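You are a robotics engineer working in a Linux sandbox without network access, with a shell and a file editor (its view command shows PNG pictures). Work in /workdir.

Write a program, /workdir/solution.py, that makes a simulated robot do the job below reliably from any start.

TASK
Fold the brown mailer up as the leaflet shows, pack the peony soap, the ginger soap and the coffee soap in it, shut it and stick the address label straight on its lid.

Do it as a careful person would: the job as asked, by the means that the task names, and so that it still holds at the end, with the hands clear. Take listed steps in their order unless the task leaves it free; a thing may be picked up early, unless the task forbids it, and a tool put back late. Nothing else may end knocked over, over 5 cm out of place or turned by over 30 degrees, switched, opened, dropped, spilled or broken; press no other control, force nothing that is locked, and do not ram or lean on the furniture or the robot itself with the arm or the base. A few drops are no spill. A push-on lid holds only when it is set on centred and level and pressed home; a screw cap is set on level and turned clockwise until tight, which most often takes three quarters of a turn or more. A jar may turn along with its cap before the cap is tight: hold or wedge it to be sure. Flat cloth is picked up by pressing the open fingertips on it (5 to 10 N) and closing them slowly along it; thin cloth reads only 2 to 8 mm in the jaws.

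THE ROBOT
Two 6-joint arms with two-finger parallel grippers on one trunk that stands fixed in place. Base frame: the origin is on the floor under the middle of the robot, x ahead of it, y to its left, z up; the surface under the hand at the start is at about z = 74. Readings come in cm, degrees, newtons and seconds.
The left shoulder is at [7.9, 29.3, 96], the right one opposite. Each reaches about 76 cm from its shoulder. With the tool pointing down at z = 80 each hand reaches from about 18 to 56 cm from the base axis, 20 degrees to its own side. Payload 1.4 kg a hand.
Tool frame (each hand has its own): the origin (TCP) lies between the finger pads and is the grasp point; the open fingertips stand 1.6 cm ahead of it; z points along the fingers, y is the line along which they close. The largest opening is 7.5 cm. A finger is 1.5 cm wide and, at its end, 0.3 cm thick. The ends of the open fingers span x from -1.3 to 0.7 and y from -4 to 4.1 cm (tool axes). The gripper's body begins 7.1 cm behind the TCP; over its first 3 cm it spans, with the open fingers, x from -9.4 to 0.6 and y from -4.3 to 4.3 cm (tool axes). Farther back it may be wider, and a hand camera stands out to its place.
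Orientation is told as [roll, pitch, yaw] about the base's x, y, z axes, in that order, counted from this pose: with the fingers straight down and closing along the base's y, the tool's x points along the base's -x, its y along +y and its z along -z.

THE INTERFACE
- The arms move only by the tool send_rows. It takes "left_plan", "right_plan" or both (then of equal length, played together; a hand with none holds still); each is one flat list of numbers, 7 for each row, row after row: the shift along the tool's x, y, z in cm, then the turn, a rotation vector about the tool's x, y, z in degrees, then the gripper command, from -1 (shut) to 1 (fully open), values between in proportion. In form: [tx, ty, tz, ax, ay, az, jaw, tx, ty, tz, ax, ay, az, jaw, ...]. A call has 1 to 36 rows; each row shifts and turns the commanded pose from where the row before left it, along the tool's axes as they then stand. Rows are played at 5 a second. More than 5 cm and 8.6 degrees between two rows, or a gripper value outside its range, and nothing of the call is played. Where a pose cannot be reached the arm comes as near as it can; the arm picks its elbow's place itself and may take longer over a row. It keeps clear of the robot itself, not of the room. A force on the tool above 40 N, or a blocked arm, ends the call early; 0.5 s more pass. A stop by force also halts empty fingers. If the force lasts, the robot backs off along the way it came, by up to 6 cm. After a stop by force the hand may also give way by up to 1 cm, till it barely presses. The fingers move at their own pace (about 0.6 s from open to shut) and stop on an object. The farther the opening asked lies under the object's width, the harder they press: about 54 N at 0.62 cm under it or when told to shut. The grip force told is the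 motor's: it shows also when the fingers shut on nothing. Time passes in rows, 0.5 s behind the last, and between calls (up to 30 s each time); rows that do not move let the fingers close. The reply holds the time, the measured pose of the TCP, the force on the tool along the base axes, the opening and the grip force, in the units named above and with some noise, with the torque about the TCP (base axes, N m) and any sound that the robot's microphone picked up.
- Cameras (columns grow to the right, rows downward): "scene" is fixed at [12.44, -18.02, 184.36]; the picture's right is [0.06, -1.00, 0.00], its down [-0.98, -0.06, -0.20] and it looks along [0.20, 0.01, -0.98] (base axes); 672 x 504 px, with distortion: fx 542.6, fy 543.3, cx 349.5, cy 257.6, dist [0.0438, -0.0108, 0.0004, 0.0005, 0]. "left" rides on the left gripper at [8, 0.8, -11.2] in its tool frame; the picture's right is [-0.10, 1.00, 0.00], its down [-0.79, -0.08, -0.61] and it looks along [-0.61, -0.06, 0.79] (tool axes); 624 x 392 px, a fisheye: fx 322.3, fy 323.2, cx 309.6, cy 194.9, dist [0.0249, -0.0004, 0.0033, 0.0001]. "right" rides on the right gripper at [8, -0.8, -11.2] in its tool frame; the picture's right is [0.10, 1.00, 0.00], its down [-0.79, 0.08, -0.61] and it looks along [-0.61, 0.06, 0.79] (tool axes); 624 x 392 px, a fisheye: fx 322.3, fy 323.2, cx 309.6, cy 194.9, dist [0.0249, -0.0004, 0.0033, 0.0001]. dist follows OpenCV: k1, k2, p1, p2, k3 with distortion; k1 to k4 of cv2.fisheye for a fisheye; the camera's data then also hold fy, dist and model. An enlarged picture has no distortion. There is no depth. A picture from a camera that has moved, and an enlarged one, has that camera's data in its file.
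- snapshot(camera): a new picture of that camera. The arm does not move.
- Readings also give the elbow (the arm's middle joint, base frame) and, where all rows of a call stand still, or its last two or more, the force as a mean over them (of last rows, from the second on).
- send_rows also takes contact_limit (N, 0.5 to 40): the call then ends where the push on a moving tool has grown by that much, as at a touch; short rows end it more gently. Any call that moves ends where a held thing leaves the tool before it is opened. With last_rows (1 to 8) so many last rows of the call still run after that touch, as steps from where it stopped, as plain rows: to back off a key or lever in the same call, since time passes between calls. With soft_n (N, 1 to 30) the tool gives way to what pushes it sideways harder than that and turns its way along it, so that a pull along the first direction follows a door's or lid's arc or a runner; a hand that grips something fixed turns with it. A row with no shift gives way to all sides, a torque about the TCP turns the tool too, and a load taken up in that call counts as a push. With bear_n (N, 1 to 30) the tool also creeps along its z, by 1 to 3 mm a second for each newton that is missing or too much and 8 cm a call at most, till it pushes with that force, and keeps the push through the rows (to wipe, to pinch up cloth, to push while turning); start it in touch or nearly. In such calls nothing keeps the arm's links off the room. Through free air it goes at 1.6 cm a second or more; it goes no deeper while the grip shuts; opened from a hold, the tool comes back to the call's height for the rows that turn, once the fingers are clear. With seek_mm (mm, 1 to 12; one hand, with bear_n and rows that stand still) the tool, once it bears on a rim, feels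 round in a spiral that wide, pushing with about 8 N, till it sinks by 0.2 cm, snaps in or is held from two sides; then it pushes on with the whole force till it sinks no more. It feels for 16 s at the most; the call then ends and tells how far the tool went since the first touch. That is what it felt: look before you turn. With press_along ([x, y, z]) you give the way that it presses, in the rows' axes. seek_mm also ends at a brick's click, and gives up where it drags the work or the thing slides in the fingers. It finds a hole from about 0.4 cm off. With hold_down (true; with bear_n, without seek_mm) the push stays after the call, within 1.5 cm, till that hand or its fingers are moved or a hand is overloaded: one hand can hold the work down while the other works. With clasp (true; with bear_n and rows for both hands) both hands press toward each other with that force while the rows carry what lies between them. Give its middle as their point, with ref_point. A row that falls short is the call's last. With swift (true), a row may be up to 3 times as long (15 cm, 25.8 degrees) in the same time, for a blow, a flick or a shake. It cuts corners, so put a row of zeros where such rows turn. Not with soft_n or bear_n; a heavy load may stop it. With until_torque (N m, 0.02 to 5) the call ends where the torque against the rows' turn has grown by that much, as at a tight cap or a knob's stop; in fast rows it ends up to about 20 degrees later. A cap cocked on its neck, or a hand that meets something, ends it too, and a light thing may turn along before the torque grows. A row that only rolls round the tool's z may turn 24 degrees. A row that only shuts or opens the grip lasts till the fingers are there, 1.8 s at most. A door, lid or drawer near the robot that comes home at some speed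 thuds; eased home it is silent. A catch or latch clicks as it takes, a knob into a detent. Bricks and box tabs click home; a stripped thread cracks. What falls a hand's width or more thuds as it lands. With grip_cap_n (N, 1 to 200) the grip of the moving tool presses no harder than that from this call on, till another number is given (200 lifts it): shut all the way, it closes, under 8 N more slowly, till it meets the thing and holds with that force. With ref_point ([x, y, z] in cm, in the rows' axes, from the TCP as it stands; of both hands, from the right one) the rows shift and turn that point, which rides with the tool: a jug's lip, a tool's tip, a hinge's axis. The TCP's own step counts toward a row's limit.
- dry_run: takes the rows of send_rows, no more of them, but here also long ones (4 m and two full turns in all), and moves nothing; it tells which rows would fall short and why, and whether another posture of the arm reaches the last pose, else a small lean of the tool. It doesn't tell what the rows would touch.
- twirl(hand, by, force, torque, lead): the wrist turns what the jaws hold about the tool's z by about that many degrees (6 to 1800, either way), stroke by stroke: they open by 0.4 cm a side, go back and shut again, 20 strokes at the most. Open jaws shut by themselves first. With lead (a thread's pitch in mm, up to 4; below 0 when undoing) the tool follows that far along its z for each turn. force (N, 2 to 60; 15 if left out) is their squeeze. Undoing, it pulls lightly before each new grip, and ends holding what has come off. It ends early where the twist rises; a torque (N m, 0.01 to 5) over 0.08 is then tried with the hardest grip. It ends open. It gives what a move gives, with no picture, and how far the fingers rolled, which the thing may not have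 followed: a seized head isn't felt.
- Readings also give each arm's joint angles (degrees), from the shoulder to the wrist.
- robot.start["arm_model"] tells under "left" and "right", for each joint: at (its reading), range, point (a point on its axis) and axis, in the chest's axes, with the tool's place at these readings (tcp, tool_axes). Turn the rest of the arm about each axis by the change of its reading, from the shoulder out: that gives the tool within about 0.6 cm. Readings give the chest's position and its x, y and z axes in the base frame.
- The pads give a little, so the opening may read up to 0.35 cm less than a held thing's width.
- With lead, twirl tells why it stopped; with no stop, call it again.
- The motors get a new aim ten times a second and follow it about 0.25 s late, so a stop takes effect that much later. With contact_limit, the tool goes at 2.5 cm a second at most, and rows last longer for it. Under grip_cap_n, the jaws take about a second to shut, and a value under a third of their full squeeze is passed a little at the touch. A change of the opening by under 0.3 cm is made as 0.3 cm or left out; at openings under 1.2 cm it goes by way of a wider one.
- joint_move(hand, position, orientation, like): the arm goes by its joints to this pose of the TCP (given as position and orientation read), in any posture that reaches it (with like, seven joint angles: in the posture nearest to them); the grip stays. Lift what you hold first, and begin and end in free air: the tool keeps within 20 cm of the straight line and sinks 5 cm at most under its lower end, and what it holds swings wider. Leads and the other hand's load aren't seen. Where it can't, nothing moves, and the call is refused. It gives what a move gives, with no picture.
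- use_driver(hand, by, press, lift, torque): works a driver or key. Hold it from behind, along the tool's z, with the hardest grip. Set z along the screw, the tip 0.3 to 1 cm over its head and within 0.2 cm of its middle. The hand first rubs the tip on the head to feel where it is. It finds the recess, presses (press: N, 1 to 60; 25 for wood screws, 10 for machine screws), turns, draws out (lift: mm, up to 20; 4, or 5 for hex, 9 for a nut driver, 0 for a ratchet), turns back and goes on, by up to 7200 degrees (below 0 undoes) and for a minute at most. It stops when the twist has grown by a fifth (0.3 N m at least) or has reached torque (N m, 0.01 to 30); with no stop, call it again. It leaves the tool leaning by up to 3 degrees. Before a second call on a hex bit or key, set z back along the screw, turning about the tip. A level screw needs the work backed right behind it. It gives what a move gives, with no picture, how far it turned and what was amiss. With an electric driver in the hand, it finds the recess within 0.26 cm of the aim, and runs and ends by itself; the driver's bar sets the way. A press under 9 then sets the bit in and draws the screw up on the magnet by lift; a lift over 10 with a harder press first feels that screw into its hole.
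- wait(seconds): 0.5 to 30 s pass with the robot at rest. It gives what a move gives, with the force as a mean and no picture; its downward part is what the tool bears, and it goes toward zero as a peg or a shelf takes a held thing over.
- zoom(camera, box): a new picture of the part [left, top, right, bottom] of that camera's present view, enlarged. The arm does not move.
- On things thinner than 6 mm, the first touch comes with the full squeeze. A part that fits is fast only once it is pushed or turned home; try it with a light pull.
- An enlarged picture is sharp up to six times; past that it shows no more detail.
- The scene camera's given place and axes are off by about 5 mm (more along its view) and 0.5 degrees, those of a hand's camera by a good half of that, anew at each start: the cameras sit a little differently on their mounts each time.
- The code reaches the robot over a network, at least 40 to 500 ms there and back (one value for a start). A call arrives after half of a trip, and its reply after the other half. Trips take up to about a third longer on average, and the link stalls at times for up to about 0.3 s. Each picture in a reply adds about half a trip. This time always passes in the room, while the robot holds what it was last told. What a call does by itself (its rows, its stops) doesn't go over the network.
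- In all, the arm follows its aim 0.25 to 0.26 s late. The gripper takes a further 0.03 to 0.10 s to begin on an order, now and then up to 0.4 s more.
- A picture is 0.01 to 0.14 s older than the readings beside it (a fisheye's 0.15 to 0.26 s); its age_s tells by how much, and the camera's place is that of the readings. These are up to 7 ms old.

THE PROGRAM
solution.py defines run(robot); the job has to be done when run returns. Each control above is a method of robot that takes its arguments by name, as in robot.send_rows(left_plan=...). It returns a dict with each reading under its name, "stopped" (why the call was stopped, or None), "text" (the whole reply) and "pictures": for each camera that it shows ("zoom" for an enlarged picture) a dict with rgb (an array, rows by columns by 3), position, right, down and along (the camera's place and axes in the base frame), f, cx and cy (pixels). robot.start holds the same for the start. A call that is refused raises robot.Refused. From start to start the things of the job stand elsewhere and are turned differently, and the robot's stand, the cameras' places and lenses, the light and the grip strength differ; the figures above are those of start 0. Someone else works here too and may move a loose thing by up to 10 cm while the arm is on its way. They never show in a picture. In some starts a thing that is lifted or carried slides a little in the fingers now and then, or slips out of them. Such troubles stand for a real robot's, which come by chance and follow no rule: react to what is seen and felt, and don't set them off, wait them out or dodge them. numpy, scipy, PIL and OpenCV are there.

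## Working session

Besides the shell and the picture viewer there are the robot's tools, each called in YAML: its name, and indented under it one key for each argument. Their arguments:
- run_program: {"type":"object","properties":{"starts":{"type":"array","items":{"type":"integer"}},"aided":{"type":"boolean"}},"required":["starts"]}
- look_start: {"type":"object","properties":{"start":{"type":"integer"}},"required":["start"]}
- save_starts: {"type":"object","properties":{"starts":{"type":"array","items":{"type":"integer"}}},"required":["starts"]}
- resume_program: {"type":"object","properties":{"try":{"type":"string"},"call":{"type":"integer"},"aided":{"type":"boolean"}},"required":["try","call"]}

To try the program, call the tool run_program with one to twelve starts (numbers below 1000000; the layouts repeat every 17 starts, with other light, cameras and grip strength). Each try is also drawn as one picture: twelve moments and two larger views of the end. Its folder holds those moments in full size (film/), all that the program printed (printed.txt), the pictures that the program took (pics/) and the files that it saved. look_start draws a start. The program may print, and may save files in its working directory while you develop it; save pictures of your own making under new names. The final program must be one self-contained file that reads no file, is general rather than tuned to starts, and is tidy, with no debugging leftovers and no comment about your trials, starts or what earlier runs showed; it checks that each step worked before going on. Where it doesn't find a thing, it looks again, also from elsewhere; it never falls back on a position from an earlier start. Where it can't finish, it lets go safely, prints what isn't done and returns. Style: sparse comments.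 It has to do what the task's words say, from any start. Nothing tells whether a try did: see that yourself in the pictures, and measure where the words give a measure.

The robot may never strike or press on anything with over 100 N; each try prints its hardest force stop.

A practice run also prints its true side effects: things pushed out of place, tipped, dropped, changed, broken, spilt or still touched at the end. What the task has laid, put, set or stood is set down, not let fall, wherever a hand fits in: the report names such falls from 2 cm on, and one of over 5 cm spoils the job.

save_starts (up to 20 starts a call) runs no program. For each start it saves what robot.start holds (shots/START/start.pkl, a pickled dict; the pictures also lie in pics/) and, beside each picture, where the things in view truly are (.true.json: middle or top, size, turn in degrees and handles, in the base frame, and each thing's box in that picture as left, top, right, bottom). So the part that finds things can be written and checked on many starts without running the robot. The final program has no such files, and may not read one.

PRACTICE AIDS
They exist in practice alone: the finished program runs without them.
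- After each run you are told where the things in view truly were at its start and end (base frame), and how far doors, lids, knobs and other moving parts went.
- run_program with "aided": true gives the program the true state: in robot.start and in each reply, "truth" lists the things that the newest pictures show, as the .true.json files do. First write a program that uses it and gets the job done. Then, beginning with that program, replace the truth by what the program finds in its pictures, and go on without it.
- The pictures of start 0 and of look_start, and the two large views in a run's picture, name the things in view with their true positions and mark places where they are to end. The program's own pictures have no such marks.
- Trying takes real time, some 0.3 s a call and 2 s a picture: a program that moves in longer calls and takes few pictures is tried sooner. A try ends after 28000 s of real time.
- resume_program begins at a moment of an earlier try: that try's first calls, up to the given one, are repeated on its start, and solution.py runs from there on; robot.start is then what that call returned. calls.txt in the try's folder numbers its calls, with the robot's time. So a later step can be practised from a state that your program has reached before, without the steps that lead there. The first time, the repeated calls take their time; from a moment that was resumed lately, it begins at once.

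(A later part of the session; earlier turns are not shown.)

```bash
cd /workdir && ls && wc -l src/*.py && cat build.sh && cat exp/all.py && cat v.sh
```

```text
__pycache__
ana1.py
ana10.py
ana11.py
ana12.py
ana13.py
ana2.py
ana3.py
ana4.py
ana5.py
ana6.py
ana7.py
ana8.py
ana9.py
build.sh
calls.py
dev.py
dry.py
ed.py
exp
j_fold_inchworm.bak
jobs.pkl
lag.pkl
lg.py
lg2.py
maps.py
mkjobs.py
mont.py
off.py
pics
pnp.pkl
rect0.py
relook.py
runs
shots
solution.py
src
src_0950
start0
sv.py
t1.py
t10.py
t2.py
t3.py
t4.py
t5.py
t6.py
t7.py
t8.py
t9.py
tab.py
tq.py
v.sh
variant.txt
   141 src/a_geom.py
    55 src/b_camera.py
   330 src/c_robot.py
   144 src/d_mailer.py
   288 src/e_track.py
   137 src/f_find.py
    59 src/g_room.py
   214 src/h_job.py
   179 src/i_move.py
   238 src/j_soap.py
   382 src/k_fold.py
   201 src/l_shut.py
   117 src/m_label.py
    72 src/y_main.py
  2557 total
#!/bin/bash
# build.sh exp/file.py [resume checkpoint] : sources + dev helpers + experiment -> solution.py
cd /workdir; cat src/[a-y]_*.py dev.py exp/h.py $1 > solution.py; python3 -m py_compile solution.py
if [ -n "$2" ]; then echo $2 > resume.txt; else rm -f resume.txt; fi
import traceback
def run(robot):
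    job,tasks,resumed=begin(robot)
    try:
        if not resumed:
            survey(job)
            print('found',spot_of(job.place),{k:v.round(1) for k,v in job.soaps.items()},spot_of(job.label),job.room.front,job.room.left)
            ckpt(job,tasks,'survey')
        work(job,tasks)
        job.rest(*HANDS)
        print('ALL DONE',show=True)
    except Exception:
        print(traceback.format_exc());print(traceback.format_exc().strip().split('\n')[-1],show=True)
    pickle.dump(LOG,open('log.pkl','wb'))
#!/bin/bash
# v.sh RUN START [from-pattern] [lines] : compact log
f=/workdir/runs/$1_start$2/log.txt
if [ -n "$3" ]; then n=$(grep -n -m1 -- "$3" $f | cut -d: -f1); else n=1; fi
tail -n +$n $f | grep -v "^seek\|^plan  *M\|^plan *$" | head -${4:-400} | sed 's/\. / /g; s/\.\]/]/g; s/-0 /0 /g; s/-0\]/0]/g; s/\[ /[/g; s/; the commanded pose is now the measured one//' | cut -c1-${W:-230}
```

```bash
cd /workdir && cat src/a_geom.py src/b_camera.py src/c_robot.py
```

```text
import re

import cv2
import numpy as np
from scipy import ndimage, optimize, spatial
from scipy.spatial.transform import Rotation

HANDS = ("left", "right")
SIDE = {"left": 1.0, "right": -1.0}
OTHER = {"left": "right", "right": "left"}
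TOOL_DOWN = np.diag([-1.0, 1.0, -1.0])
EX, EY, EZ = np.eye(3)
TABLE = 74.0
OPEN = 7.5


class Failed(Exception):
    """The job can't be finished."""


class Lost(Exception):
    """The mailer is not in the pictures."""


def vec(*a):
    return np.array(a, float)


def norm(v):
    return np.linalg.norm(v, axis=-1)


def unit(v):
    v = np.asarray(v, float)
    return v / np.maximum(norm(v), 1e-12)[..., None]


def dot(a, b):
    return np.sum(a * b, axis=-1)


def sin(a):
    return np.sin(np.radians(a))


def cos(a):
    return np.cos(np.radians(a))


def atan2(y, x):
    return np.degrees(np.arctan2(y, x))


def wrap(a, period=360.0):
    return (a + period / 2) % period - period / 2


def from_rotvec(v):
    return cv2.Rodrigues(np.radians(np.asarray(v, float)))[0]


def rot(axis, angle):
    return from_rotvec(unit(axis) * angle)


def rotvec(R):
    return Rotation.from_matrix(R).as_rotvec(degrees=True)


def pose(p=(0, 0, 0), R=None):
    T = np.eye(4)
    T[:3, 3] = p
    if R is not None:
        T[:3, :3] = R
    return T


def inv(T):
    return pose(-T[:3, :3].T @ T[:3, 3], T[:3, :3].T)


def apply(T, P):
    return np.asarray(P, float) @ T[:3, :3].T + T[:3, 3]


def turn_about(point, axis, angle):
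    R = rot(axis, angle)
    return pose(point - R @ np.asarray(point, float), R)


def shifted(T, d):
    return pose(T[:3, 3] + d, T[:3, :3])


def nudged(T, twist):
    """T shifted and turned about its own origin, along the base axes."""
    return pose(T[:3, 3] + twist[:3], from_rotvec(twist[3:]) @ T[:3, :3])


def twist_between(A, B):
    return np.r_[B[:3, 3] - A[:3, 3], rotvec(B[:3, :3] @ A[:3, :3].T)]


def blend(A, B, s):
    return nudged(A, s * twist_between(A, B))


def gap(A, B):
    return norm(twist_between(A, B).reshape(2, 3))


def heading(T):
    return atan2(T[1, 0], T[0, 0])


def on_table(x, y, turn):
    """The frame of one place on the table, or of many."""
    T = np.zeros(np.shape(x) + (4, 4)) + pose(TABLE * EZ)
    T[..., 0, 0] = T[..., 1, 1] = cos(turn)
    T[..., 1, 0], T[..., 0, 1], T[..., 0, 3], T[..., 1, 3] = sin(turn), -sin(turn), x, y
    return T


def spot_of(T):
    return vec(T[0, 3], T[1, 3], heading(T))


def spots(*ranges):
    """All combinations of the values in some ranges, each given as (first, last, step)."""
    axes = [np.arange(first, last + 1e-6, step) for first, last, step in ranges]
    return np.stack(np.meshgrid(*axes, indexing="ij"), -1).reshape(-1, len(ranges))


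def spots_round(spot, far, step, turn, turn_step):
    return spot + spots((-far, far, step), (-far, far, step), (-turn, turn, turn_step))


def laid_at(where, points):
    """Points of a thing, for each of many spots (x, y, turn) that it may lie at."""
    T = on_table(*np.moveaxis(where, -1, 0))
    return np.asarray(points, float) @ np.swapaxes(T[..., :3, :3], -1, -2) + T[..., None, :3, 3]


class Camera:
    """A picture with its lens model; T is the camera's pose (right, down, along)."""

    def __init__(self, picture):
        self.rgb = picture["rgb"]
        u, _, v = np.linalg.svd(np.array([picture["right"], picture["down"], picture["along"]]).T)
        self.T = pose(picture["position"], u @ v)
        self.f = vec(picture["f"], picture.get("fy", picture["f"]))
        self.c = vec(picture["cx"], picture["cy"])
        self.fisheye = picture.get("model") == "fisheye"
        self.dist = np.array(picture.get("dist", np.zeros(5)), float)
        self.size = vec(self.rgb.shape[1], self.rgb.shape[0])

    def pixels(self, P):
        """Pixels of points given in the camera's own frame."""
        k = self.dist
        if self.fisheye:
            r = np.maximum(np.hypot(P[..., 0], P[..., 1]), 1e-9)
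            t = np.arctan2(r, P[..., 2])
            t2 = t * t
            xy = P[..., :2] * (t * (1 + t2 * (k[0] + t2 * (k[1] + t2 * (k[2] + t2 * k[3])))) / r)[..., None]
        else:
            xy = np.clip(P[..., :2] / np.maximum(P[..., 2:], 1e-3), -1.3, 1.3)
            x, y = xy[..., 0], xy[..., 1]
            r2 = x * x + y * y
            g = 1 + r2 * (k[0] + r2 * (k[1] + r2 * k[4]))
            xy = np.stack([x * g + 2 * k[2] * x * y + k[3] * (r2 + 2 * x * x),
                           y * g + k[2] * (r2 + 2 * y * y) + 2 * k[3] * x * y], -1)
        return xy * self.f + self.c

    def project(self, P):
        return self.pixels(apply(inv(self.T), P))

    def inside(self, uv, border=2):
        return np.all((uv >= border) & (uv <= self.size - 1 - border), -1)

    def rays(self, uv):
        """Unit rays through pixels, in the camera's own frame."""
        K = np.array([[self.f[0], 0, self.c[0]], [0, self.f[1], self.c[1]], [0, 0, 1]])
        undistort = cv2.fisheye.undistortPoints if self.fisheye else cv2.undistortPoints
        xy = undistort(np.asarray(uv, float).reshape(-1, 1, 2), K, self.dist)[:, 0]
        d = np.column_stack([xy, np.ones(len(xy))])
        return d / np.linalg.norm(d, axis=1, keepdims=True)

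    def on_plane(self, uv, z):
        d = self.rays(uv) @ self.T[:3, :3].T
        return self.T[:3, 3] + d * ((z - self.T[2, 3]) / d[:, 2:])

    def sample(self, P, image=None):
        """The picture resampled at a grid of points, and where that grid is in view."""
        uv = self.project(P).astype(np.float32)
        image = self.rgb if image is None else image
        return cv2.remap(image, uv[..., 0], uv[..., 1], cv2.INTER_LINEAR), self.inside(uv)


class Kinematics:
    """Closed-form inverse kinematics of one arm, from the robot's own arm model."""

    def __init__(self, model, chest):
        keep = [0, 1, 3, 4, 5, 6]
        self.q0 = np.array(model["at"])[keep]
        self.range = np.array(model["range"])[keep]
        self.point = np.array(model["point"])[keep] + chest
        self.axis = unit(np.array(model["axis"])[keep])
        u, _, v = np.linalg.svd(np.array(model["tool_axes"]).T)
        self.tool0 = pose(np.array(model["tcp"]) + chest, u @ v)
        p, a = self.point, self.axis
        wrist = p[4] + a[4] * ((p[5] - p[4]) @ a[4])
        self.wrist_in_tool = apply(inv(self.tool0), wrist)
        self.shoulder = vec(norm((p[1] - p[0])[:2]), p[1][2])
        self.length = norm(np.cross(np.diff([p[1], p[2], p[3], wrist], axis=0), a[1]))
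        probe = vec(0, 20, 90, 40, 90, 0)
        self.zero = self.angles(self.tool(probe))[0]
        self.sign = np.sign(wrap(self.angles(self.tool(probe + 1))[0] - self.zero))
        self.zero -= self.sign * probe

    def frames(self, q):
        T, out = np.eye(4), []
        for p, a, d in zip(self.point, self.axis, q - self.q0):
            T = T @ turn_about(p, a, d)
            out.append(T)
        return np.array(out)

    def tool(self, q):
        return self.frames(q)[-1] @ self.tool0

    def joints(self, q):
        """A point on each joint's axis, the axes, and the tool's pose."""
        F = self.frames(q)
        R = F[:, :3, :3]
        return dot(R, self.point[:, None]) + F[:, :3, 3], dot(R, self.axis[:, None]), F[-1] @ self.tool0

    def angles(self, T):
        """The angles between the links for one or many tool poses, and the reach that is left."""
        x, y, z = (T[..., :3, k] for k in range(3))
        w = T[..., :3, :3] @ self.wrist_in_tool + T[..., :3, 3] - self.point[0] * (1, 1, 0)
        radial = unit(w * (1, 1, 0))
        lateral = radial @ ((0, 1, 0), (-1, 0, 0), (0, 0, 0))
        slope = atan2(z[..., 2], dot(z, radial))
        a, b, c = self.length
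        out, up = dot(w, radial) - c * cos(slope) - self.shoulder[0], w[..., 2] - c * sin(slope) - self.shoulder[1]
        span = np.hypot(out, up)
        upper, lower = (np.degrees(np.arccos(np.clip((u * u + span * span - v * v) / (2 * u * span), -1, 1)))
                        for u, v in ((a, b), (b, a)))
        line = atan2(up, out)
        across = sin(slope)[..., None] * radial - cos(slope)[..., None] * EZ
        return np.stack([atan2(w[..., 1], w[..., 0]), line + upper, -upper - lower, slope - line + lower,
                         np.degrees(np.arcsin(dot(z, lateral))), atan2(dot(across, y), dot(across, x))], -1), a + b - span

    def solve(self, T):
        angles, slack = self.angles(T)
        middle = self.range.mean(axis=1)
        return middle + wrap(self.sign * (angles - self.zero) - middle), slack

    def margin(self, T, offsets=0.0):
        """Degrees to the nearest joint limit; below zero the pose is out of reach."""
        q, slack = self.solve(T)
        q = q - offsets
        return np.minimum(np.minimum(q - self.range[:, 0], self.range[:, 1] - q).min(axis=-1), 10 * (slack - 0.5))


def read_pose(reply, hand):
    R = Rotation.from_euler("xyz", reply[hand + "_orientation"], degrees=True).as_matrix()
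    return pose(reply[hand + "_position"], R @ TOOL_DOWN)


def screw(axis, point, origin):
    """Twist about origin of a one-degree turn about each given line."""
    axis = np.atleast_2d(axis)
    return np.hstack([np.radians(np.cross(axis, origin - point)), axis]).T


def slide(direction):
    direction = np.atleast_2d(direction)
    return np.hstack([direction, 0 * direction]).T


class Step:
    """A pose of the hand, its opening, and the force and torque (N cm) that it is to exert at a point of it."""

    def __init__(self, T, opening=None, force=(0, 0, 0), point=(0.3, 0, 1.6), torque=(0, 0, 0)):
        self.T, self.opening = T, opening
        self.load = np.r_[force, np.cross(T[:3, :3] @ point, force) + torque].astype(float)

    def placed(self, frame, opening=None):
        step = Step(frame @ self.T, opening if self.opening is None else self.opening)
        step.load = (self.load.reshape(2, 3) @ frame[:3, :3].T).ravel()
        return step

    def mirrored(self, side):
        M = np.diag([1.0, side, 1.0, 1.0])
        step = Step(M @ self.T @ M, self.opening)
        step.load = self.load * (1, side, 1, side, 1, side)
        return step

    def toward(self, other, s):
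        step = Step(blend(self.T, other.T, s), self.opening + s * (other.opening - self.opening))
        step.load = self.load + s * (other.load - self.load)
        return step


def as_steps(path):
    return [g if isinstance(g, Step) else Step(g) for g in (path if isinstance(path, list) else [path])]


class Arm:
    """One arm: where it truly is, given its readings, and what to command to get it somewhere."""

    LAG = vec(0.32, 1.1, 0.87, 0.75, 0.6, 0.63)
    BIAS = vec(0, -0.13, -0.2, -0.1, 0, 0)
    STIFFNESS = vec(140, 140, 140, 17.5, 17.5, 17.5)
    PLAY = vec(0.22, 0.08, 0.06, 0.0, 0.08, 0.1)
    # Joint offsets, sag, link lengths, base shift, tool shift, passing error, camera mount.
    SPREAD = np.r_[1.3, 2.0, 2.5, 2.5, 2.0, 3.0, [0.7] * 3, [0.2] * 3, [0.5] * 3, [0.1] * 3,
                   [0.07] * 3, [0.15] * 3, [0.17] * 3, [0.2] * 3]
    PASSING, MOUNT = slice(18, 24), slice(24, 30)

    def __init__(self, name, start):
        self.name = name
        self.kin = Kinematics(start["arm_model"][name], np.array(start["chest position"]))
        self.error = np.zeros(len(self.SPREAD))
        self.aim = self.read = read_pose(start, name)
        self.eye = inv(self.read) @ Camera(start["pictures"][name]).T
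        self.q = self.want = self.kin.solve(self.read)[0]
        self.way = np.zeros(6)
        self.trim = np.zeros((2, 6))
        self.step = Step(self.read, OPEN)
        self.width = OPEN
        self.force = np.zeros(3)

    def model(self, q, way, with_slopes=False):
        e = self.error
        points, axes, T = self.kin.joints(q)
        load = np.cross(apply(T, (-3, 0, -10)) - points[1:4], -EZ) @ axes[1] / 30
        points, axes, T = self.kin.joints(q + e[:6] + np.r_[0, e[6:9] * load, 0, 0] - self.PLAY * way)
        shifts = slide(np.vstack([unit(np.diff(points[1:5], axis=0)), np.eye(3), T[:3, :3].T]))
        true = nudged(T, shifts @ e[9:18] + e[self.PASSING])
        if not with_slopes:
            return true
        turns = screw(axes, points, T[:3, 3])
        return true, np.hstack([turns, turns[:, 1:4] * load, shifts, np.eye(6)])

    def camera_pose(self, q):
        """The hand camera's true pose, and how its twist depends on the arm's errors."""
        T, slopes = self.model(q, self.push(), True)
        C = T @ nudged(self.eye, self.error[self.MOUNT])
        carry = np.hstack([slide(np.eye(3)), screw(np.eye(3), T[:3, 3], C[:3, 3])])
        return C, np.hstack([carry @ slopes, np.kron(np.eye(2), T[:3, :3])])

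    def push(self):
        return np.tanh((self.kin.solve(self.aim)[0] - self.q) / 0.3)

    @property
    def goal(self):
        return self.step.T

    @property
    def at(self):
        return self.model(self.q, self.push())

    def update(self, reply):
        self.read = read_pose(reply, self.name)
        self.q = self.kin.solve(self.read)[0]
        self.width = reply[self.name + "_width"]
        self.force = np.array(reply[self.name + "_wrist_force"])

    def reading_for(self, T, way):
        guess = T
        for _ in range(3):
            q = self.kin.solve(guess)[0]
            guess = guess @ inv(self.model(q, way)) @ T
        return guess

    def margin(self, T):
        return self.kin.margin(T, self.error[:6]) if T.ndim > 2 else self.kin.margin(self.reading_for(T, 0.0))

    def rows(self, steps):
        """Commanded poses for steps; each joint is led by what its friction and its load hold it back."""
        out, want, way = [], self.want, self.way
        for step in steps:
            q = self.kin.solve(self.reading_for(step.T, 0.0))[0]
            loaded = q + step.load @ self.jacobian(q) / self.STIFFNESS
            way = np.clip(way + (loaded - want) / 0.15, -1, 1)
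            self.trim = self.trim * np.exp(-np.abs(loaded - want) / 6)
            want = loaded
            led = np.clip(loaded + self.lead(q, way), *(self.kin.range + (0.3, -0.3)).T)
            out.append((self.kin.tool(led), step, want, way))
        return out

    def jacobian(self, q):
        points, axes, T = self.kin.joints(q)
        return np.hstack([np.cross(axes, T[:3, 3] - points), axes]).T

    def exerted(self, point=(0.3, 0, 1.6)):
        """The force at a point of the hand that best explains how far the joints are held back."""
        J = self.jacobian(self.q)
        J = J[:3] + np.cross(J[3:].T, self.read[:3, :3] @ point).T
        behind = self.kin.solve(self.aim)[0] - self.q - self.BIAS - 0.7 * self.LAG * self.way
        return np.linalg.lstsq((J / self.STIFFNESS / self.LAG).T, behind / self.LAG, rcond=None)[0]

    def lead(self, q, way):
        points, axes, T = self.kin.joints(q)
        lever = np.abs(np.cross(apply(T, (-3, 0, -10)) - points, EZ) @ axes[1])
        lag = self.LAG + self.PLAY + (0, 0.033 * (lever[1] - 35), 0, 0.02 * lever[3], 0, 0)
        return way * (lag + np.where(way > 0, *self.trim)) + self.BIAS

    def miss(self):
        tips = [apply(T, [(0, 4, 1.6), (0, -4, 1.6)]) for T in (self.goal, self.at)]
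        return norm(tips[0] - tips[1]).max()

    def correct(self):
        """Adds to each joint's lead what it fell short by in free air, or turns a joint round that went well past."""
        short = self.kin.solve(self.reading_for(self.goal, 0.0))[0] - (self.q - self.PLAY * self.push())
        self.way = self.way.copy()
        for j, size in enumerate((0.2, 0.2, 0.25, 0.4, 0.4, 0.8)):
            if abs(self.way[j]) > 0.99 and self.way[j] * short[j] > 0:
                self.trim[int(short[j] < 0), j] += 0.8 * abs(short[j])
            elif abs(short[j]) > size:
                self.way[j] = np.sign(short[j])
                self.trim[int(short[j] < 0), j] = -0.15
        self.trim = np.clip(self.trim, -0.8, 0.8)

    def let_be(self):
        self.aim, self.want, self.way = self.read, self.q, np.zeros(6)
        self.step = Step(self.at, self.step.opening)


class Arms:
    """Turns paths of true hand poses into rows and keeps track of what was commanded."""

    def __init__(self, robot):
        self.robot = robot
        self.reply = robot.start
        self.arm = {h: Arm(h, robot.start) for h in HANDS}
        self.sounds = ""

    def __getitem__(self, hand):
        return self.arm[hand]

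    def note(self, reply):
        self.reply = reply
        self.sounds += " ".join(line for line in reply["text"].splitlines() if line.startswith("heard"))
        for arm in self.arm.values():
            arm.update(reply)

    def play(self, steps, **options):
        """Plays steps for one or both hands. Returns False where the call ended early."""
        rows = {h: self[h].rows(s) for h, s in steps.items()}
        fine, last = [], {h: self[h].aim for h in rows}
        for row in zip(*rows.values()):
            far = np.max([gap(last[h], r[0]) for h, r in zip(rows, row)], axis=0)
            n = int(max(1, np.ceil(far[0] / 4.9), np.ceil(far[1] / 8.5)))
            fine += [{h: (blend(last[h], r[0], (i + 1) / n), *r[1:]) for h, r in zip(rows, row)} for i in range(n)]
            last = {h: r[0] for h, r in zip(rows, row)}
        for first in range(0, len(fine), 36):
            part, plans = fine[first:first + 36], {}
            for h in rows:
                aims = [self[h].aim] + [row[h][0] for row in part]
                plans[h + "_plan"] = []
                for before, after, row in zip(aims, aims[1:], part):
                    change = inv(before) @ after
                    jaw = np.clip(2 * row[h][1].opening / OPEN - 1, -1, 1)
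                    plans[h + "_plan"] += [round(float(x), 4) for x in (*change[:3, 3], *rotvec(change[:3, :3]), jaw)]
            reply = self.robot.send_rows(**plans, **options)
            ended = re.search(r"(?:as far as the arm can:|stopped in) row (\d+)", reply["text"])
            for h, row in part[min(int(ended.group(1)), len(part)) - 1 if ended else -1].items():
                self[h].aim, self[h].step, self[h].want, self[h].way = row
            self.note(reply)
            if "now the measured one" in reply["text"]:
                idle = {h: self[h].step for h in HANDS if h not in rows}
                for arm in self.arm.values():
                    arm.let_be()
                if "left the tool" in reply["text"]:
                    left = fine[first + min(int(ended.group(1)), len(part)) - 1:]
                    return self.play({h: [idle[h] if h in idle else row[h][1] for row in left] for h in HANDS}, **options)
                if idle:
                    self.play({h: [step] * 2 for h, step in idle.items()})
            for hand in re.findall(r"(left|right) hand out of reach", reply["text"]):
                self.anchor(hand)
            if ended or reply["stopped"]:
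                return False
        return True

    def anchor(self, hand):
        """Makes the commanded pose known again after the arm has fallen short of it."""
        self[hand].let_be()
        position, orientation, joints = (self.reply[f"{hand}_{name}"] for name in ("position", "orientation", "joint angles"))
        try:
            self.note(self.robot.joint_move(hand=hand, position=position, orientation=orientation, like=joints))
        except self.robot.Refused:
            pass

    def move(self, paths, frame=np.eye(4), speed=20.0, spin=40.0, rest=0, **options):
        """Moves hands in step through lists of steps or plain poses, given in a frame."""
        paths = {h: as_steps(p) for h, p in paths.items()}
        last = {h: self[h].step for h in paths}
        steps = {h: [] for h in paths}
        for k in range(max(map(len, paths.values()))):
            goals = {h: p[min(k, len(p) - 1)].placed(frame, last[h].opening) for h, p in paths.items()}
            far = np.max([gap(last[h].T, goals[h].T) for h in paths], axis=0)
            n = int(max(1, np.ceil(5 * far[0] / speed - 0.05), np.ceil(5 * far[1] / spin - 0.05)))
            for h in paths:
                steps[h] += [last[h].toward(goals[h], (i + 1) / n) for i in range(n)]
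            last = goals
        return self.play({h: s + s[-1:] * rest for h, s in steps.items()}, **options)

    def settle(self, *hands, within=0.3):
        for _ in range(2):
            off = [h for h in hands if self[h].miss() > within]
            if not off:
                break
            for h in off:
                self[h].correct()
            self.play({h: [self[h].step] * 2 for h in off})

    def grip(self, openings, **options):
        steps = {h: self[h].step.placed(np.eye(4)) for h in openings}
        for h, opening in openings.items():
            steps[h].opening = opening
        self.play({h: [step] for h, step in steps.items()}, **options)

    def wait(self, seconds):
        self.note(self.robot.wait(seconds=seconds))
```

```bash
cd /workdir && cat src/d_mailer.py src/e_track.py
```

```text
# The blank in its own frame (cm): origin under the middle of the base, x toward the lid, y to the left.
CARD = 0.28
HALF_X, HALF_Y, WALL = 5.9, 10.8, 6.75
LID_X, TUCK_X, TUCK_END = 12.65, 24.15, 30.3
TOP_Y, INNER_Y, INNER_END = 17.65, 18.35, 24.82
EAR_Y, EAR_END, WING_Y, WING_END = 10.5, 15.95, 9.73, 15.57


def blank_panels():
    """name: (parent, point on the crease, crease axis, outline)."""
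    def both(half):
        return half + [(x, -y) for x, y in half[::-1]]

    notch = [(-12.63 + 1.07 * sin(a), 1.07 * cos(a)) for a in (0, 25, 50, 77)]
    panels = {
        "base": (None, None, None, both([(-HALF_X, HALF_Y), (HALF_X, HALF_Y)])),
        "front": ("base", (-HALF_X, 0), EY, both([(-HALF_X, EAR_Y), (-12.63, EAR_Y)] + notch)),
        "back": ("base", (HALF_X, 0), -EY, both([(HALF_X, EAR_Y), (LID_X, EAR_Y)])),
        "lid": ("back", (LID_X, 0), -EY, both([(LID_X, WING_Y), (TUCK_X, WING_Y)])),
        "tuck": ("lid", (TUCK_X, 0), -EY,
                 both([(TUCK_X, 9.22), (28.1, 9.22), (28.95, 9.05), (29.65, 8.58), (30.13, 7.87), (TUCK_END, 7.0)])),
    }
    ear = [(6.17, EAR_Y), (6.17, 15.55), (6.57, EAR_END), (10.85, EAR_END), (12.22, 13.5), (12.42, EAR_Y)]
    wing = [(12.95, WING_Y), (13.1, 10.75), (13.55, 11.8), (14.2, 12.7), (15.1, 13.65), (16.3, 14.6),
            (17.8, WING_END), (21.4, WING_END), (23.45, WING_Y)]
    for hand, s in SIDE.items():
        def side(points):
            return [(x, s * y) for x, y in points]

        def strip(y0, x0, y1, x1):
            return side([(-x0, y0), (x0, y0), (x1, y1), (-x1, y1)])

        panels[hand + " outer"] = ("base", (0, s * HALF_Y), s * EX, strip(HALF_Y, 6.02, TOP_Y, 6.02))
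        panels[hand + " top"] = (hand + " outer", (0, s * TOP_Y), s * EX, strip(TOP_Y, 5.62, INNER_Y, 5.6))
        panels[hand + " inner"] = (hand + " top", (0, s * INNER_Y), s * EX, strip(INNER_Y, 5.6, INNER_END, 5.33))
        panels[hand + " front ear"] = ("front", (0, s * EAR_Y), s * EX, side([(-x, y) for x, y in ear]))
        panels[hand + " back ear"] = ("back", (0, s * EAR_Y), s * EX, side(ear))
        panels[hand + " wing"] = ("lid", (0, s * WING_Y), s * EX, side(wing))
    return panels


PANELS = blank_panels()
NAMES = list(PANELS)
CREASES = NAMES[1:]


def fold(angles):
    """For each panel, the map from flat coordinates to the folded mailer's."""
    frames = {"base": np.eye(4)}
    for name in CREASES:
        parent, point, axis, _ = PANELS[name]
        frames[name] = frames[parent] @ turn_about(vec(*point, CARD / 2), axis, angles.get(name, 0.0))
    return frames


def moved_by(name):
    return [] if name == "base" else [name] + moved_by(PANELS[name][0])


def sides_of(outline):
    """Start, end and outward normal of each side of a polygon."""
    a = np.array(outline, float)
    b = np.roll(a, -1, axis=0)
    t = unit(b - a) * np.sign(np.sum(a[:, 0] * b[:, 1] - a[:, 1] * b[:, 0]))
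    return a, b, np.column_stack([t[:, 1], -t[:, 0]])


def panel_bounds():
    """Each panel's convex outline as rows of (normal, distance)."""
    bounds = np.tile(vec(0, 0, 1), (len(NAMES), 12, 1))
    for k, name in enumerate(NAMES):
        a, _, n = sides_of(cv2.convexHull(np.float32(PANELS[name][3]))[:, 0])
        bounds[k, :len(a)] = np.column_stack([n, dot(a, n)])
    return bounds


BOUNDS = panel_bounds()


def depth_in(points):
    """How far flat points (..., panel, 2) lie inside their panels."""
    return np.min(BOUNDS[..., 2] - dot(points[..., None, :], BOUNDS[..., :2]), axis=-1)


def edge_samples(step=0.7):
    """Points along all panel outlines: panel, place, outward normal, and the panel across a crease or -1."""
    rows = []
    for k, name in enumerate(NAMES):
        for a, b, n in zip(*sides_of(PANELS[name][3])):
            count = max(1, int(norm(b - a) / step))
            for s in (np.arange(count) + 0.5) / count:
                p = a + s * (b - a)
                across = np.flatnonzero(depth_in(np.tile(p + 0.05 * n, (len(NAMES), 1))) > 0)
                rows.append((k, *p, 0, *n, 0, across[0] if len(across) else -1))
    rows = np.array(rows)
    return rows[:, 0].astype(int), rows[:, 1:4], rows[:, 4:7], rows[:, 7].astype(int)


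EDGE_PANEL, EDGE_POINT, EDGE_NORMAL, EDGE_ACROSS = edge_samples()
CARRIES = np.array([[c in moved_by(name) for c in CREASES] for name in NAMES], float)


def edge_points(angles, outward=0.0):
    """Points along the panels' edges, for the mailer in a given shape."""
    F = np.array(list(fold(angles).values()))[EDGE_PANEL]
    return dot(F[:, :3, :3], (EDGE_POINT + outward * EDGE_NORMAL)[:, None]) + F[:, :3, 3]


def hits(frames, eye, points):
    """For each ray from eye through a point and each panel: where it meets it, in units of the point's range."""
    back = np.array([inv(F) for F in frames])
    origin = back[:, :3, :3] @ eye + back[:, :3, 3]
    ray = np.einsum("kij,nj->nki", back[:, :3, :3], points - eye)
    t = (CARD / 2 - origin[:, 2]) / np.where(np.abs(ray[..., 2]) < 1e-9, 1e-9, ray[..., 2])
    inside = depth_in(origin[:, :2] + t[..., None] * ray[..., :2]) > 0
    return np.where(inside & (t > 0), t, np.inf)


def box_corners(x, y, z):
    return np.array([(a, b, c) for a in x for b in y for c in z], float)


def hand_parts(hand, opening):
    """The hand as convex pieces in its tool frame."""
    finger = [(1.6, -0.4, 0.25), (0.0, -1.4, 0.45), (-1.7, -3.0, 0.7), (-5.5, -6.8, 2.3), (-7.1, -7.6, 2.3)]
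    parts = []
    for s in (1, -1):
        rings = [box_corners((x, 0.65), (s * opening / 2, s * (opening / 2 + thick)), (z,)) for z, x, thick in finger]
        parts += [np.vstack(rings[:3]), np.vstack(rings[2:])]
    y = 0.8 * SIDE[hand]
    return parts + [box_corners((-9.4, 0.6), (-4.3, 4.3), (-7.1, -10.1)),
                    box_corners((-7.6, -1.2), (-3.2, 3.2), (-10.1, -20.0)),
                    np.vstack([box_corners((-1.5,), (-1.2, 1.2), (-11, -14)), box_corners((9,), (y - 1, y + 1), (-13, -15))]),
                    box_corners((6.3, 11.5), (y - 2.2, y + 2.2), (-10.2, -15.5))]


def hand_points(hand, opening):
    """Points spread over the hand, in its tool frame."""
    points = np.vstack([(part + (part[:, None] - part) * s).reshape(-1, 3)
                        for part in hand_parts(hand, opening) for s in (0, 1 / 3)])
    points = points[np.argsort(-norm(points - (-2, 0, -9)))]
    return points[np.unique(np.round(points / 2.2), axis=0, return_index=True)[1]]


def signed(image):
    return np.clip(2 * image - 1, -1, 1)


class View:
    """A picture prepared for telling card and other things from the blue table; source is the camera that took it."""

    def __init__(self, source, picture, arms):
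        self.source = source
        self.camera = Camera(picture)
        self.given = self.camera.T
        self.q = arms[source].kin.solve(self.given @ inv(arms[source].eye))[0] if source in HANDS else None
        smooth = cv2.GaussianBlur(self.camera.rgb.astype(np.float32), (0, 0), 0.8)
        self.warm = (smooth[..., 0] - smooth[..., 2]) / (smooth.sum(axis=2) + 60)
        self.light = np.log(smooth.sum(axis=2) + 40)
        self.camera.T = arms[source].camera_pose(self.q)[0] if source in HANDS else self.given
        self.mask_robot(arms, 45 if source in HANDS else 200)
        clear = self.hidden == 0
        red = np.log((smooth[..., 0] + 15) / (smooth[..., 2] + 15))
        red -= np.percentile(red[clear], 10)
        self.glare = self.light - np.percentile(self.light[clear & (red < 0.06)], 70)
        self.foreign = signed(np.maximum(red - 0.06, 0.4 * (self.glare - 0.3)) / 0.28)

    def values(self, image, points):
        """An image's values at points in the room; NaN where they are out of view."""
        uv = self.camera.project(points)
        u, v = np.moveaxis(np.int32(np.clip(uv + 0.5, 0, self.camera.size - 1)), -1, 0)
        return np.where(self.camera.inside(uv) & (self.hidden[v, u] == 0), image[v, u], np.nan)

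    def without(self, place, angles):
        """The map of what isn't table, with the mailer left out."""
        image, points = self.foreign.copy(), apply(inv(self.camera.T) @ place, edge_points(angles, 0.25))
        for k in range(len(NAMES)):
            ahead = points[(EDGE_PANEL == k) & (unit(points)[:, 2] > 0.2)]
            if len(ahead):
                cv2.fillPoly(image, [np.int32(self.camera.pixels(ahead))], 0.0)
        return image

    def mask_robot(self, arms, beyond):
        """Marks where the robot is in the picture, as far as it is nearer than beyond."""
        cam = self.camera
        mask = np.zeros(cam.rgb.shape[:2], np.uint8)
        for hand in HANDS:
            arm = arms[hand]
            T = arm.at if hand != self.source else cam.T @ inv(nudged(arm.eye, arm.error[Arm.MOUNT]))
            parts = [apply(T, part) for part in hand_parts(hand, arm.width)]
            if hand == self.source:
                parts = parts[:5]
            else:
                joints = arm.kin.joints(arm.q)[0]
                cube = box_corners(*[(-3.3, 3.3)] * 3)
                parts += [np.vstack([a + cube, b + cube]) for a, b in zip(joints[1:4], joints[2:5])]
            for part in parts:
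                local = apply(inv(cam.T), np.vstack([part, (part[:, None] + part).reshape(-1, 3) / 2]))
                if local[:, 2].min() > -2 and norm(local).min() < beyond:
                    cv2.fillConvexPoly(mask, cv2.convexHull(np.int32(cam.pixels(local))), 1)
        self.hidden = cv2.dilate(mask, np.ones((7, 7), np.uint8))

    def along(self, image, uv, normal, offsets):
        grid = np.float32(uv[:, None] + normal[:, None] * offsets[:, None])
        return cv2.remap(image, grid[..., 0], grid[..., 1], cv2.INTER_LINEAR, borderMode=cv2.BORDER_REPLICATE)


def find_fingertip(rgb, guess):
    """The pixel of a dark fingertip against a bright ground, or None."""
    u, v = np.int32(guess)
    patch = np.float32(rgb[v - 18:v + 26, u - 20:u + 20].max(axis=2))
    patch = cv2.resize(patch, None, fx=4, fy=4, interpolation=cv2.INTER_CUBIC)
    dark, bright = np.percentile(patch[-24:], 15), np.median(patch[:64])
    if bright < 1.8 * dark + 20:
        return None
    labels = cv2.connectedComponents(np.uint8(patch < (dark + bright) / 2))[1]
    ys, xs = np.nonzero(labels == np.bincount(labels[-16:].ravel(), minlength=2)[1:].argmax() + 1)
    end = ys < ys.min() + 16
    if ys.min() == 0 or np.ptp(xs[end]) > 40:
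        return None
    return vec(u - 20, v - 18) + (vec(xs[end].mean(), ys.min()) + 0.5) / 4 - 0.5


def visible_edges(camera, place, angles):
    """The mailer's edges that a camera sees: pixel, normal, slopes of the pixel's offset, and their kind."""
    folded = fold(angles)
    frames = np.array([place @ folded[name] for name in NAMES])
    eye = camera.T[:3, 3]
    R = frames[EDGE_PANEL, :3, :3]
    middle = dot(R, (EDGE_POINT + CARD / 2 * EZ)[:, None]) + frames[EDGE_PANEL, :3, 3]
    outward, up = dot(R, EDGE_NORMAL[:, None]), R[:, :, 2]
    facing = dot(unit(eye - middle), up)
    P = middle + up * np.sign(facing)[:, None] * CARD / 2
    uv = camera.project(P)
    keep = camera.inside(uv, 5) & (np.abs(facing) > 0.12) & ((P - eye) @ camera.T[:3, 2] > 2)
    index = np.flatnonzero(keep)
    t = hits(frames, eye, P[index] - 0.15 * outward[index])
    t[np.arange(len(index)), EDGE_PANEL[index]] = np.inf
    index = index[t.min(axis=1) > 1]
    P, uv, outward, up = P[index], uv[index], outward[index], up[index]
    tangent = unit(camera.project(P + 0.05 * np.cross(up, outward)) - uv)
    normal = tangent[:, ::-1] * (1, -1)
    normal *= np.sign(dot(normal, camera.project(P + 0.05 * outward) - uv))[:, None]
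    push = np.column_stack([dot(camera.project(P + 0.02 * e) - uv, normal) / 0.02 for e in np.eye(3)])
    aside = unit(push)
    against_card = np.isfinite(hits(frames, eye, P + 0.5 * aside).min(axis=1))

    def turning(point, axes):
        return np.radians(np.cross(P - point, push) @ axes.T)

    creases = np.zeros((len(P), len(CREASES)))
    for k, name in enumerate(CREASES):
        F = frames[k + 1]
        creases[:, k] = turning(apply(F, (*PANELS[name][1], CARD / 2)), F[:3, :3] @ PANELS[name][2])
    creases *= CARRIES[EDGE_PANEL[index]]
    slopes = np.hstack([push, turning(place[:3, 3], np.eye(3)), creases, -push, -turning(eye, np.eye(3))])
    across = EDGE_ACROSS[index]
    bend = dot(frames[across, :3, 2], up)
    useful = (across < 0) | (bend < 0.85)
    return uv[useful], normal[useful], slopes[useful], against_card[useful], index[useful]


def edge_strength(view, uv, normal, against_card, reach):
    """How much each offset along the normal looks like the expected edge."""
    offsets = np.arange(-reach - 1.5, reach + 1.6, 0.5)
    warm, light = (view.along(image, uv, normal, offsets) for image in (view.warm, view.light))
    cooler, darker = warm[:, :-6] - warm[:, 6:], light[:, :-6] - light[:, 6:]
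    strength = np.where(against_card[:, None], np.abs(darker) / 0.25, cooler / 0.16)
    strength *= np.clip(warm[:, :-6] / 0.08, 0, 1)
    return offsets[3:-3], strength * (view.along(view.hidden, uv, normal, offsets[3:-3]) == 0)


def support(view, place, angles):
    """How well a picture bears out the edges of a mailer in this place and shape."""
    uv, normal, _, against_card, _ = visible_edges(view.camera, place, angles)
    if not len(uv):
        return 0.0
    offsets, strength = edge_strength(view, uv, normal, against_card, 4)
    found = np.max(np.clip(strength, 0, 1) * np.exp(-0.5 * (offsets / 3.0) ** 2), axis=1)
    return np.sum((found - 0.3) * (view.along(view.hidden, uv, normal, np.zeros(1))[:, 0] == 0))


class Tracker:
    """Kalman filter over the mailer's place and creases and the errors of the arms and cameras."""

    PLACE, ANGLES, OWN = slice(0, 6), slice(6, 22), 22
    BLOCK = {"left": slice(22, 52), "right": slice(52, 82), "scene": slice(82, 88)}

    def __init__(self, arms):
        self.arms = arms
        self.place = on_table(0, 0, 0)
        self.angles = dict.fromkeys(CREASES, 0.0)
        self.scene_error = np.zeros(6)
        self.cov = np.diag(np.r_[2, 2, 0.01, 0.01, 0.01, 4, [0.1] * 16, Arm.SPREAD, Arm.SPREAD, [0.5] * 3, [0.4] * 3] ** 2)
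        self.seen_from = {h: arms[h].q for h in HANDS}
        for hand in HANDS:
            q = arms[hand].kin.solve(pose((38, 12 * SIDE[hand], 82), TOOL_DOWN))[0]
            slopes = np.zeros((3, len(self.cov)))
            slopes[:, self.BLOCK[hand]][:, :24] = arms[hand].model(q, 0.0, True)[1][:3]
            self.measure(slopes, np.zeros(3), 0.45)

    def measure(self, slopes, surprise, sigma):
        gain = self.cov @ slopes.T @ np.linalg.inv(slopes @ self.cov @ slopes.T + sigma ** 2 * np.eye(len(slopes)))
        self.shift(gain @ surprise)
        self.cov -= gain @ slopes @ self.cov

    def shift(self, d):
        self.place = nudged(self.place, d[self.PLACE])
        self.angles = {name: self.angles[name] + x for name, x in zip(CREASES, d[self.ANGLES])}
        self.scene_error += d[self.BLOCK["scene"]]
        for hand in HANDS:
            self.arms[hand].error += d[self.BLOCK[hand]]

    def forget(self, k, sigma):
        self.cov[k, :] = self.cov[:, k] = 0
        self.cov[k, k] = sigma ** 2

    def expect(self, angles, sigma):
        for name, angle in angles.items():
            self.angles[name] = float(angle)
            self.forget(6 + CREASES.index(name), sigma)

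    def may_have_moved(self, far, turn):
        self.cov[[0, 1, 5], [0, 1, 5]] += vec(far, far, turn) ** 2

    def age(self, hand):
        """The part of an arm's error that its model doesn't cover fades as the arm moves on."""
        arm, first = self.arms[hand], self.BLOCK[hand].start
        k = np.arange(first, first + 30)[Arm.PASSING]
        keep = 0.9 * np.exp(-norm(arm.q - self.seen_from[hand]) / 60)
        arm.error[Arm.PASSING] *= keep
        self.cov[k, :] *= keep
        self.cov[:, k] *= keep
        self.cov[k, k] += (1 - keep ** 2) * Arm.SPREAD[Arm.PASSING] ** 2
        self.seen_from[hand] = arm.q

    def fit_mount(self, hand, views):
        """Places the hand's camera by where the open fingertips appear in its pictures."""
        arm, cam = self.arms[hand], views[0].camera
        columns = np.arange(len(self.cov))[self.BLOCK[hand]][Arm.MOUNT]
        for tip in (vec(0.6, 3.98, 1.6), vec(0.6, -3.98, 1.6)):
            def pixel(change):
                return cam.pixels(apply(inv(nudged(arm.eye, arm.error[Arm.MOUNT] + change)), tip))

            found = [find_fingertip(view.camera.rgb, pixel(0)) for view in views]
            found = [uv for uv in found if uv is not None and norm(uv - pixel(0)) < 17]
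            if found:
                slopes = np.zeros((2, len(self.cov)))
                slopes[:, columns] = np.transpose([(pixel(0.01 * e) - pixel(0)) / 0.01 for e in np.eye(6)])
                self.measure(slopes, np.median(found, axis=0) - pixel(0), 0.8)

    def camera_pose(self, view):
        if view.source == "scene":
            return nudged(view.given, self.scene_error), np.eye(6)
        return self.arms[view.source].camera_pose(view.q)

    def fit(self, views, shapes=()):
        """Brings the estimate in line with the pictures, in that one of several shapes which they bear out best.

        Returns the share of the expected edges that was found.
        """
        for hand in {view.source for view in views} & set(HANDS):
            self.age(hand)
        G = [np.eye(self.OWN, len(self.cov))]
        poses = []
        for view in views:
            T, slopes = self.camera_pose(view)
            G.append(np.zeros((6, len(self.cov))))
            G[-1][:, self.BLOCK[view.source]] = slopes
            poses.append(T)
            view.camera.T = T
            view.mask_robot(self.arms, norm(T[:3, 3] - self.place[:3, 3]) + 12)
        G = np.vstack(G)
        if shapes:
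            self.expect(shapes[0], 3)
            doubtful = np.any([CARRIES[:, CREASES.index(name)] for name in shapes[0]], axis=0)
            y = self.align(views, poses, G @ self.cov @ G.T + 1e-4 * np.eye(len(G)), doubtful)[0]
            place = nudged(self.place, y[self.PLACE])
            angles = {name: self.angles[name] + x for name, x in zip(CREASES, y[self.ANGLES])}
            self.scores = [sum(support(view, place, {**angles, **shape}) for view in views) for shape in shapes]
            self.expect(shapes[np.argmax(self.scores)], 3)
        prior = G @ self.cov @ G.T + 1e-4 * np.eye(len(G))
        y, info, found = self.align(views, poses, prior)
        gain = self.cov @ G.T @ np.linalg.inv(prior)
        self.shift(gain @ y)
        targets = [nudged(T, d) for T, d in zip(poses, y[self.OWN:].reshape(-1, 6))]
        left = [twist_between(self.camera_pose(view)[0], T) for view, T in zip(views, targets)]
        self.shift(gain @ np.concatenate([np.zeros(self.OWN), *left]))
        self.cov -= gain @ (prior - np.linalg.inv(info)) @ gain.T
        self.cov = (self.cov + self.cov.T) / 2
        for view in views:
            view.camera.T = self.camera_pose(view)[0]
        return found

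    def align(self, views, poses, prior, ignored=np.zeros(len(NAMES), bool)):
        y, stiff = np.zeros(len(prior)), np.linalg.inv(prior)
        for trust in (1, 0.8, 0.6, 0.4, 0.25, 0.12, 0.05, 0, 0):
            place = nudged(self.place, y[self.PLACE])
            angles = {name: self.angles[name] + x for name, x in zip(CREASES, y[self.ANGLES])}
            rows = []
            for k, (view, T) in enumerate(zip(views, poses)):
                own = slice(self.OWN + 6 * k, self.OWN + 6 * k + 6)
                view.camera.T = nudged(T, y[own])
                uv, normal, slopes, against_card, index = visible_edges(view.camera, place, angles)
                if not len(uv):
                    continue
                J = np.zeros((len(uv), len(y)))
                J[:, :self.OWN], J[:, own] = slopes[:, :self.OWN], slopes[:, self.OWN:]
                spread = np.minimum(trust * np.sqrt(dot(J @ prior, J)), 22) + 1.3
                offsets, strength = edge_strength(view, uv, normal, against_card, np.ceil(2.2 * spread.max()))
                peaks = strength * (strength >= ndimage.maximum_filter1d(strength, 3, axis=1))
                score = np.minimum(peaks, 1.2) * np.exp(-0.35 * (offsets / spread[:, None]) ** 2)
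                best = np.argmax(score * (np.abs(offsets) < 2.2 * spread[:, None]), axis=1)
                n = np.arange(len(uv))
                a, b, c = (strength[n, np.clip(best + i, 0, len(offsets) - 1)] for i in (-1, 0, 1))
                d = offsets[best] + 0.25 * np.clip((c - a) / np.maximum(2 * b - a - c, 1e-6), -1, 1)
                weight = np.clip((peaks[n, best] - 0.2) / 0.6, 0, 1) * (np.abs(d) < 2.2 * spread)
                free = (view.along(view.hidden, uv, normal, np.zeros(1))[:, 0] == 0) & ~ignored[EDGE_PANEL[index]]
                rows.append((J[free], d[free], weight[free], spread[free]))
                view.last = uv[free], normal[free], d[free], weight[free]
            if not rows:
                return 0 * y, stiff, 0.0
            J, d, weight, spread = (np.concatenate(part) for part in zip(*rows))
            step = np.zeros(len(y))
            for _ in range(6):
                w = weight / (1 + ((d - J @ step) / (0.6 * spread)) ** 2) / (spread + 0.5) ** 2
                info = stiff + J.T @ (J * w[:, None])
                step = np.linalg.solve(info, J.T @ (w * d) - stiff @ y)
            y += step
        return y, info, np.sum((weight > 0.2) & (np.abs(d - J @ step) < 1.5)) / max(1, len(d))
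```

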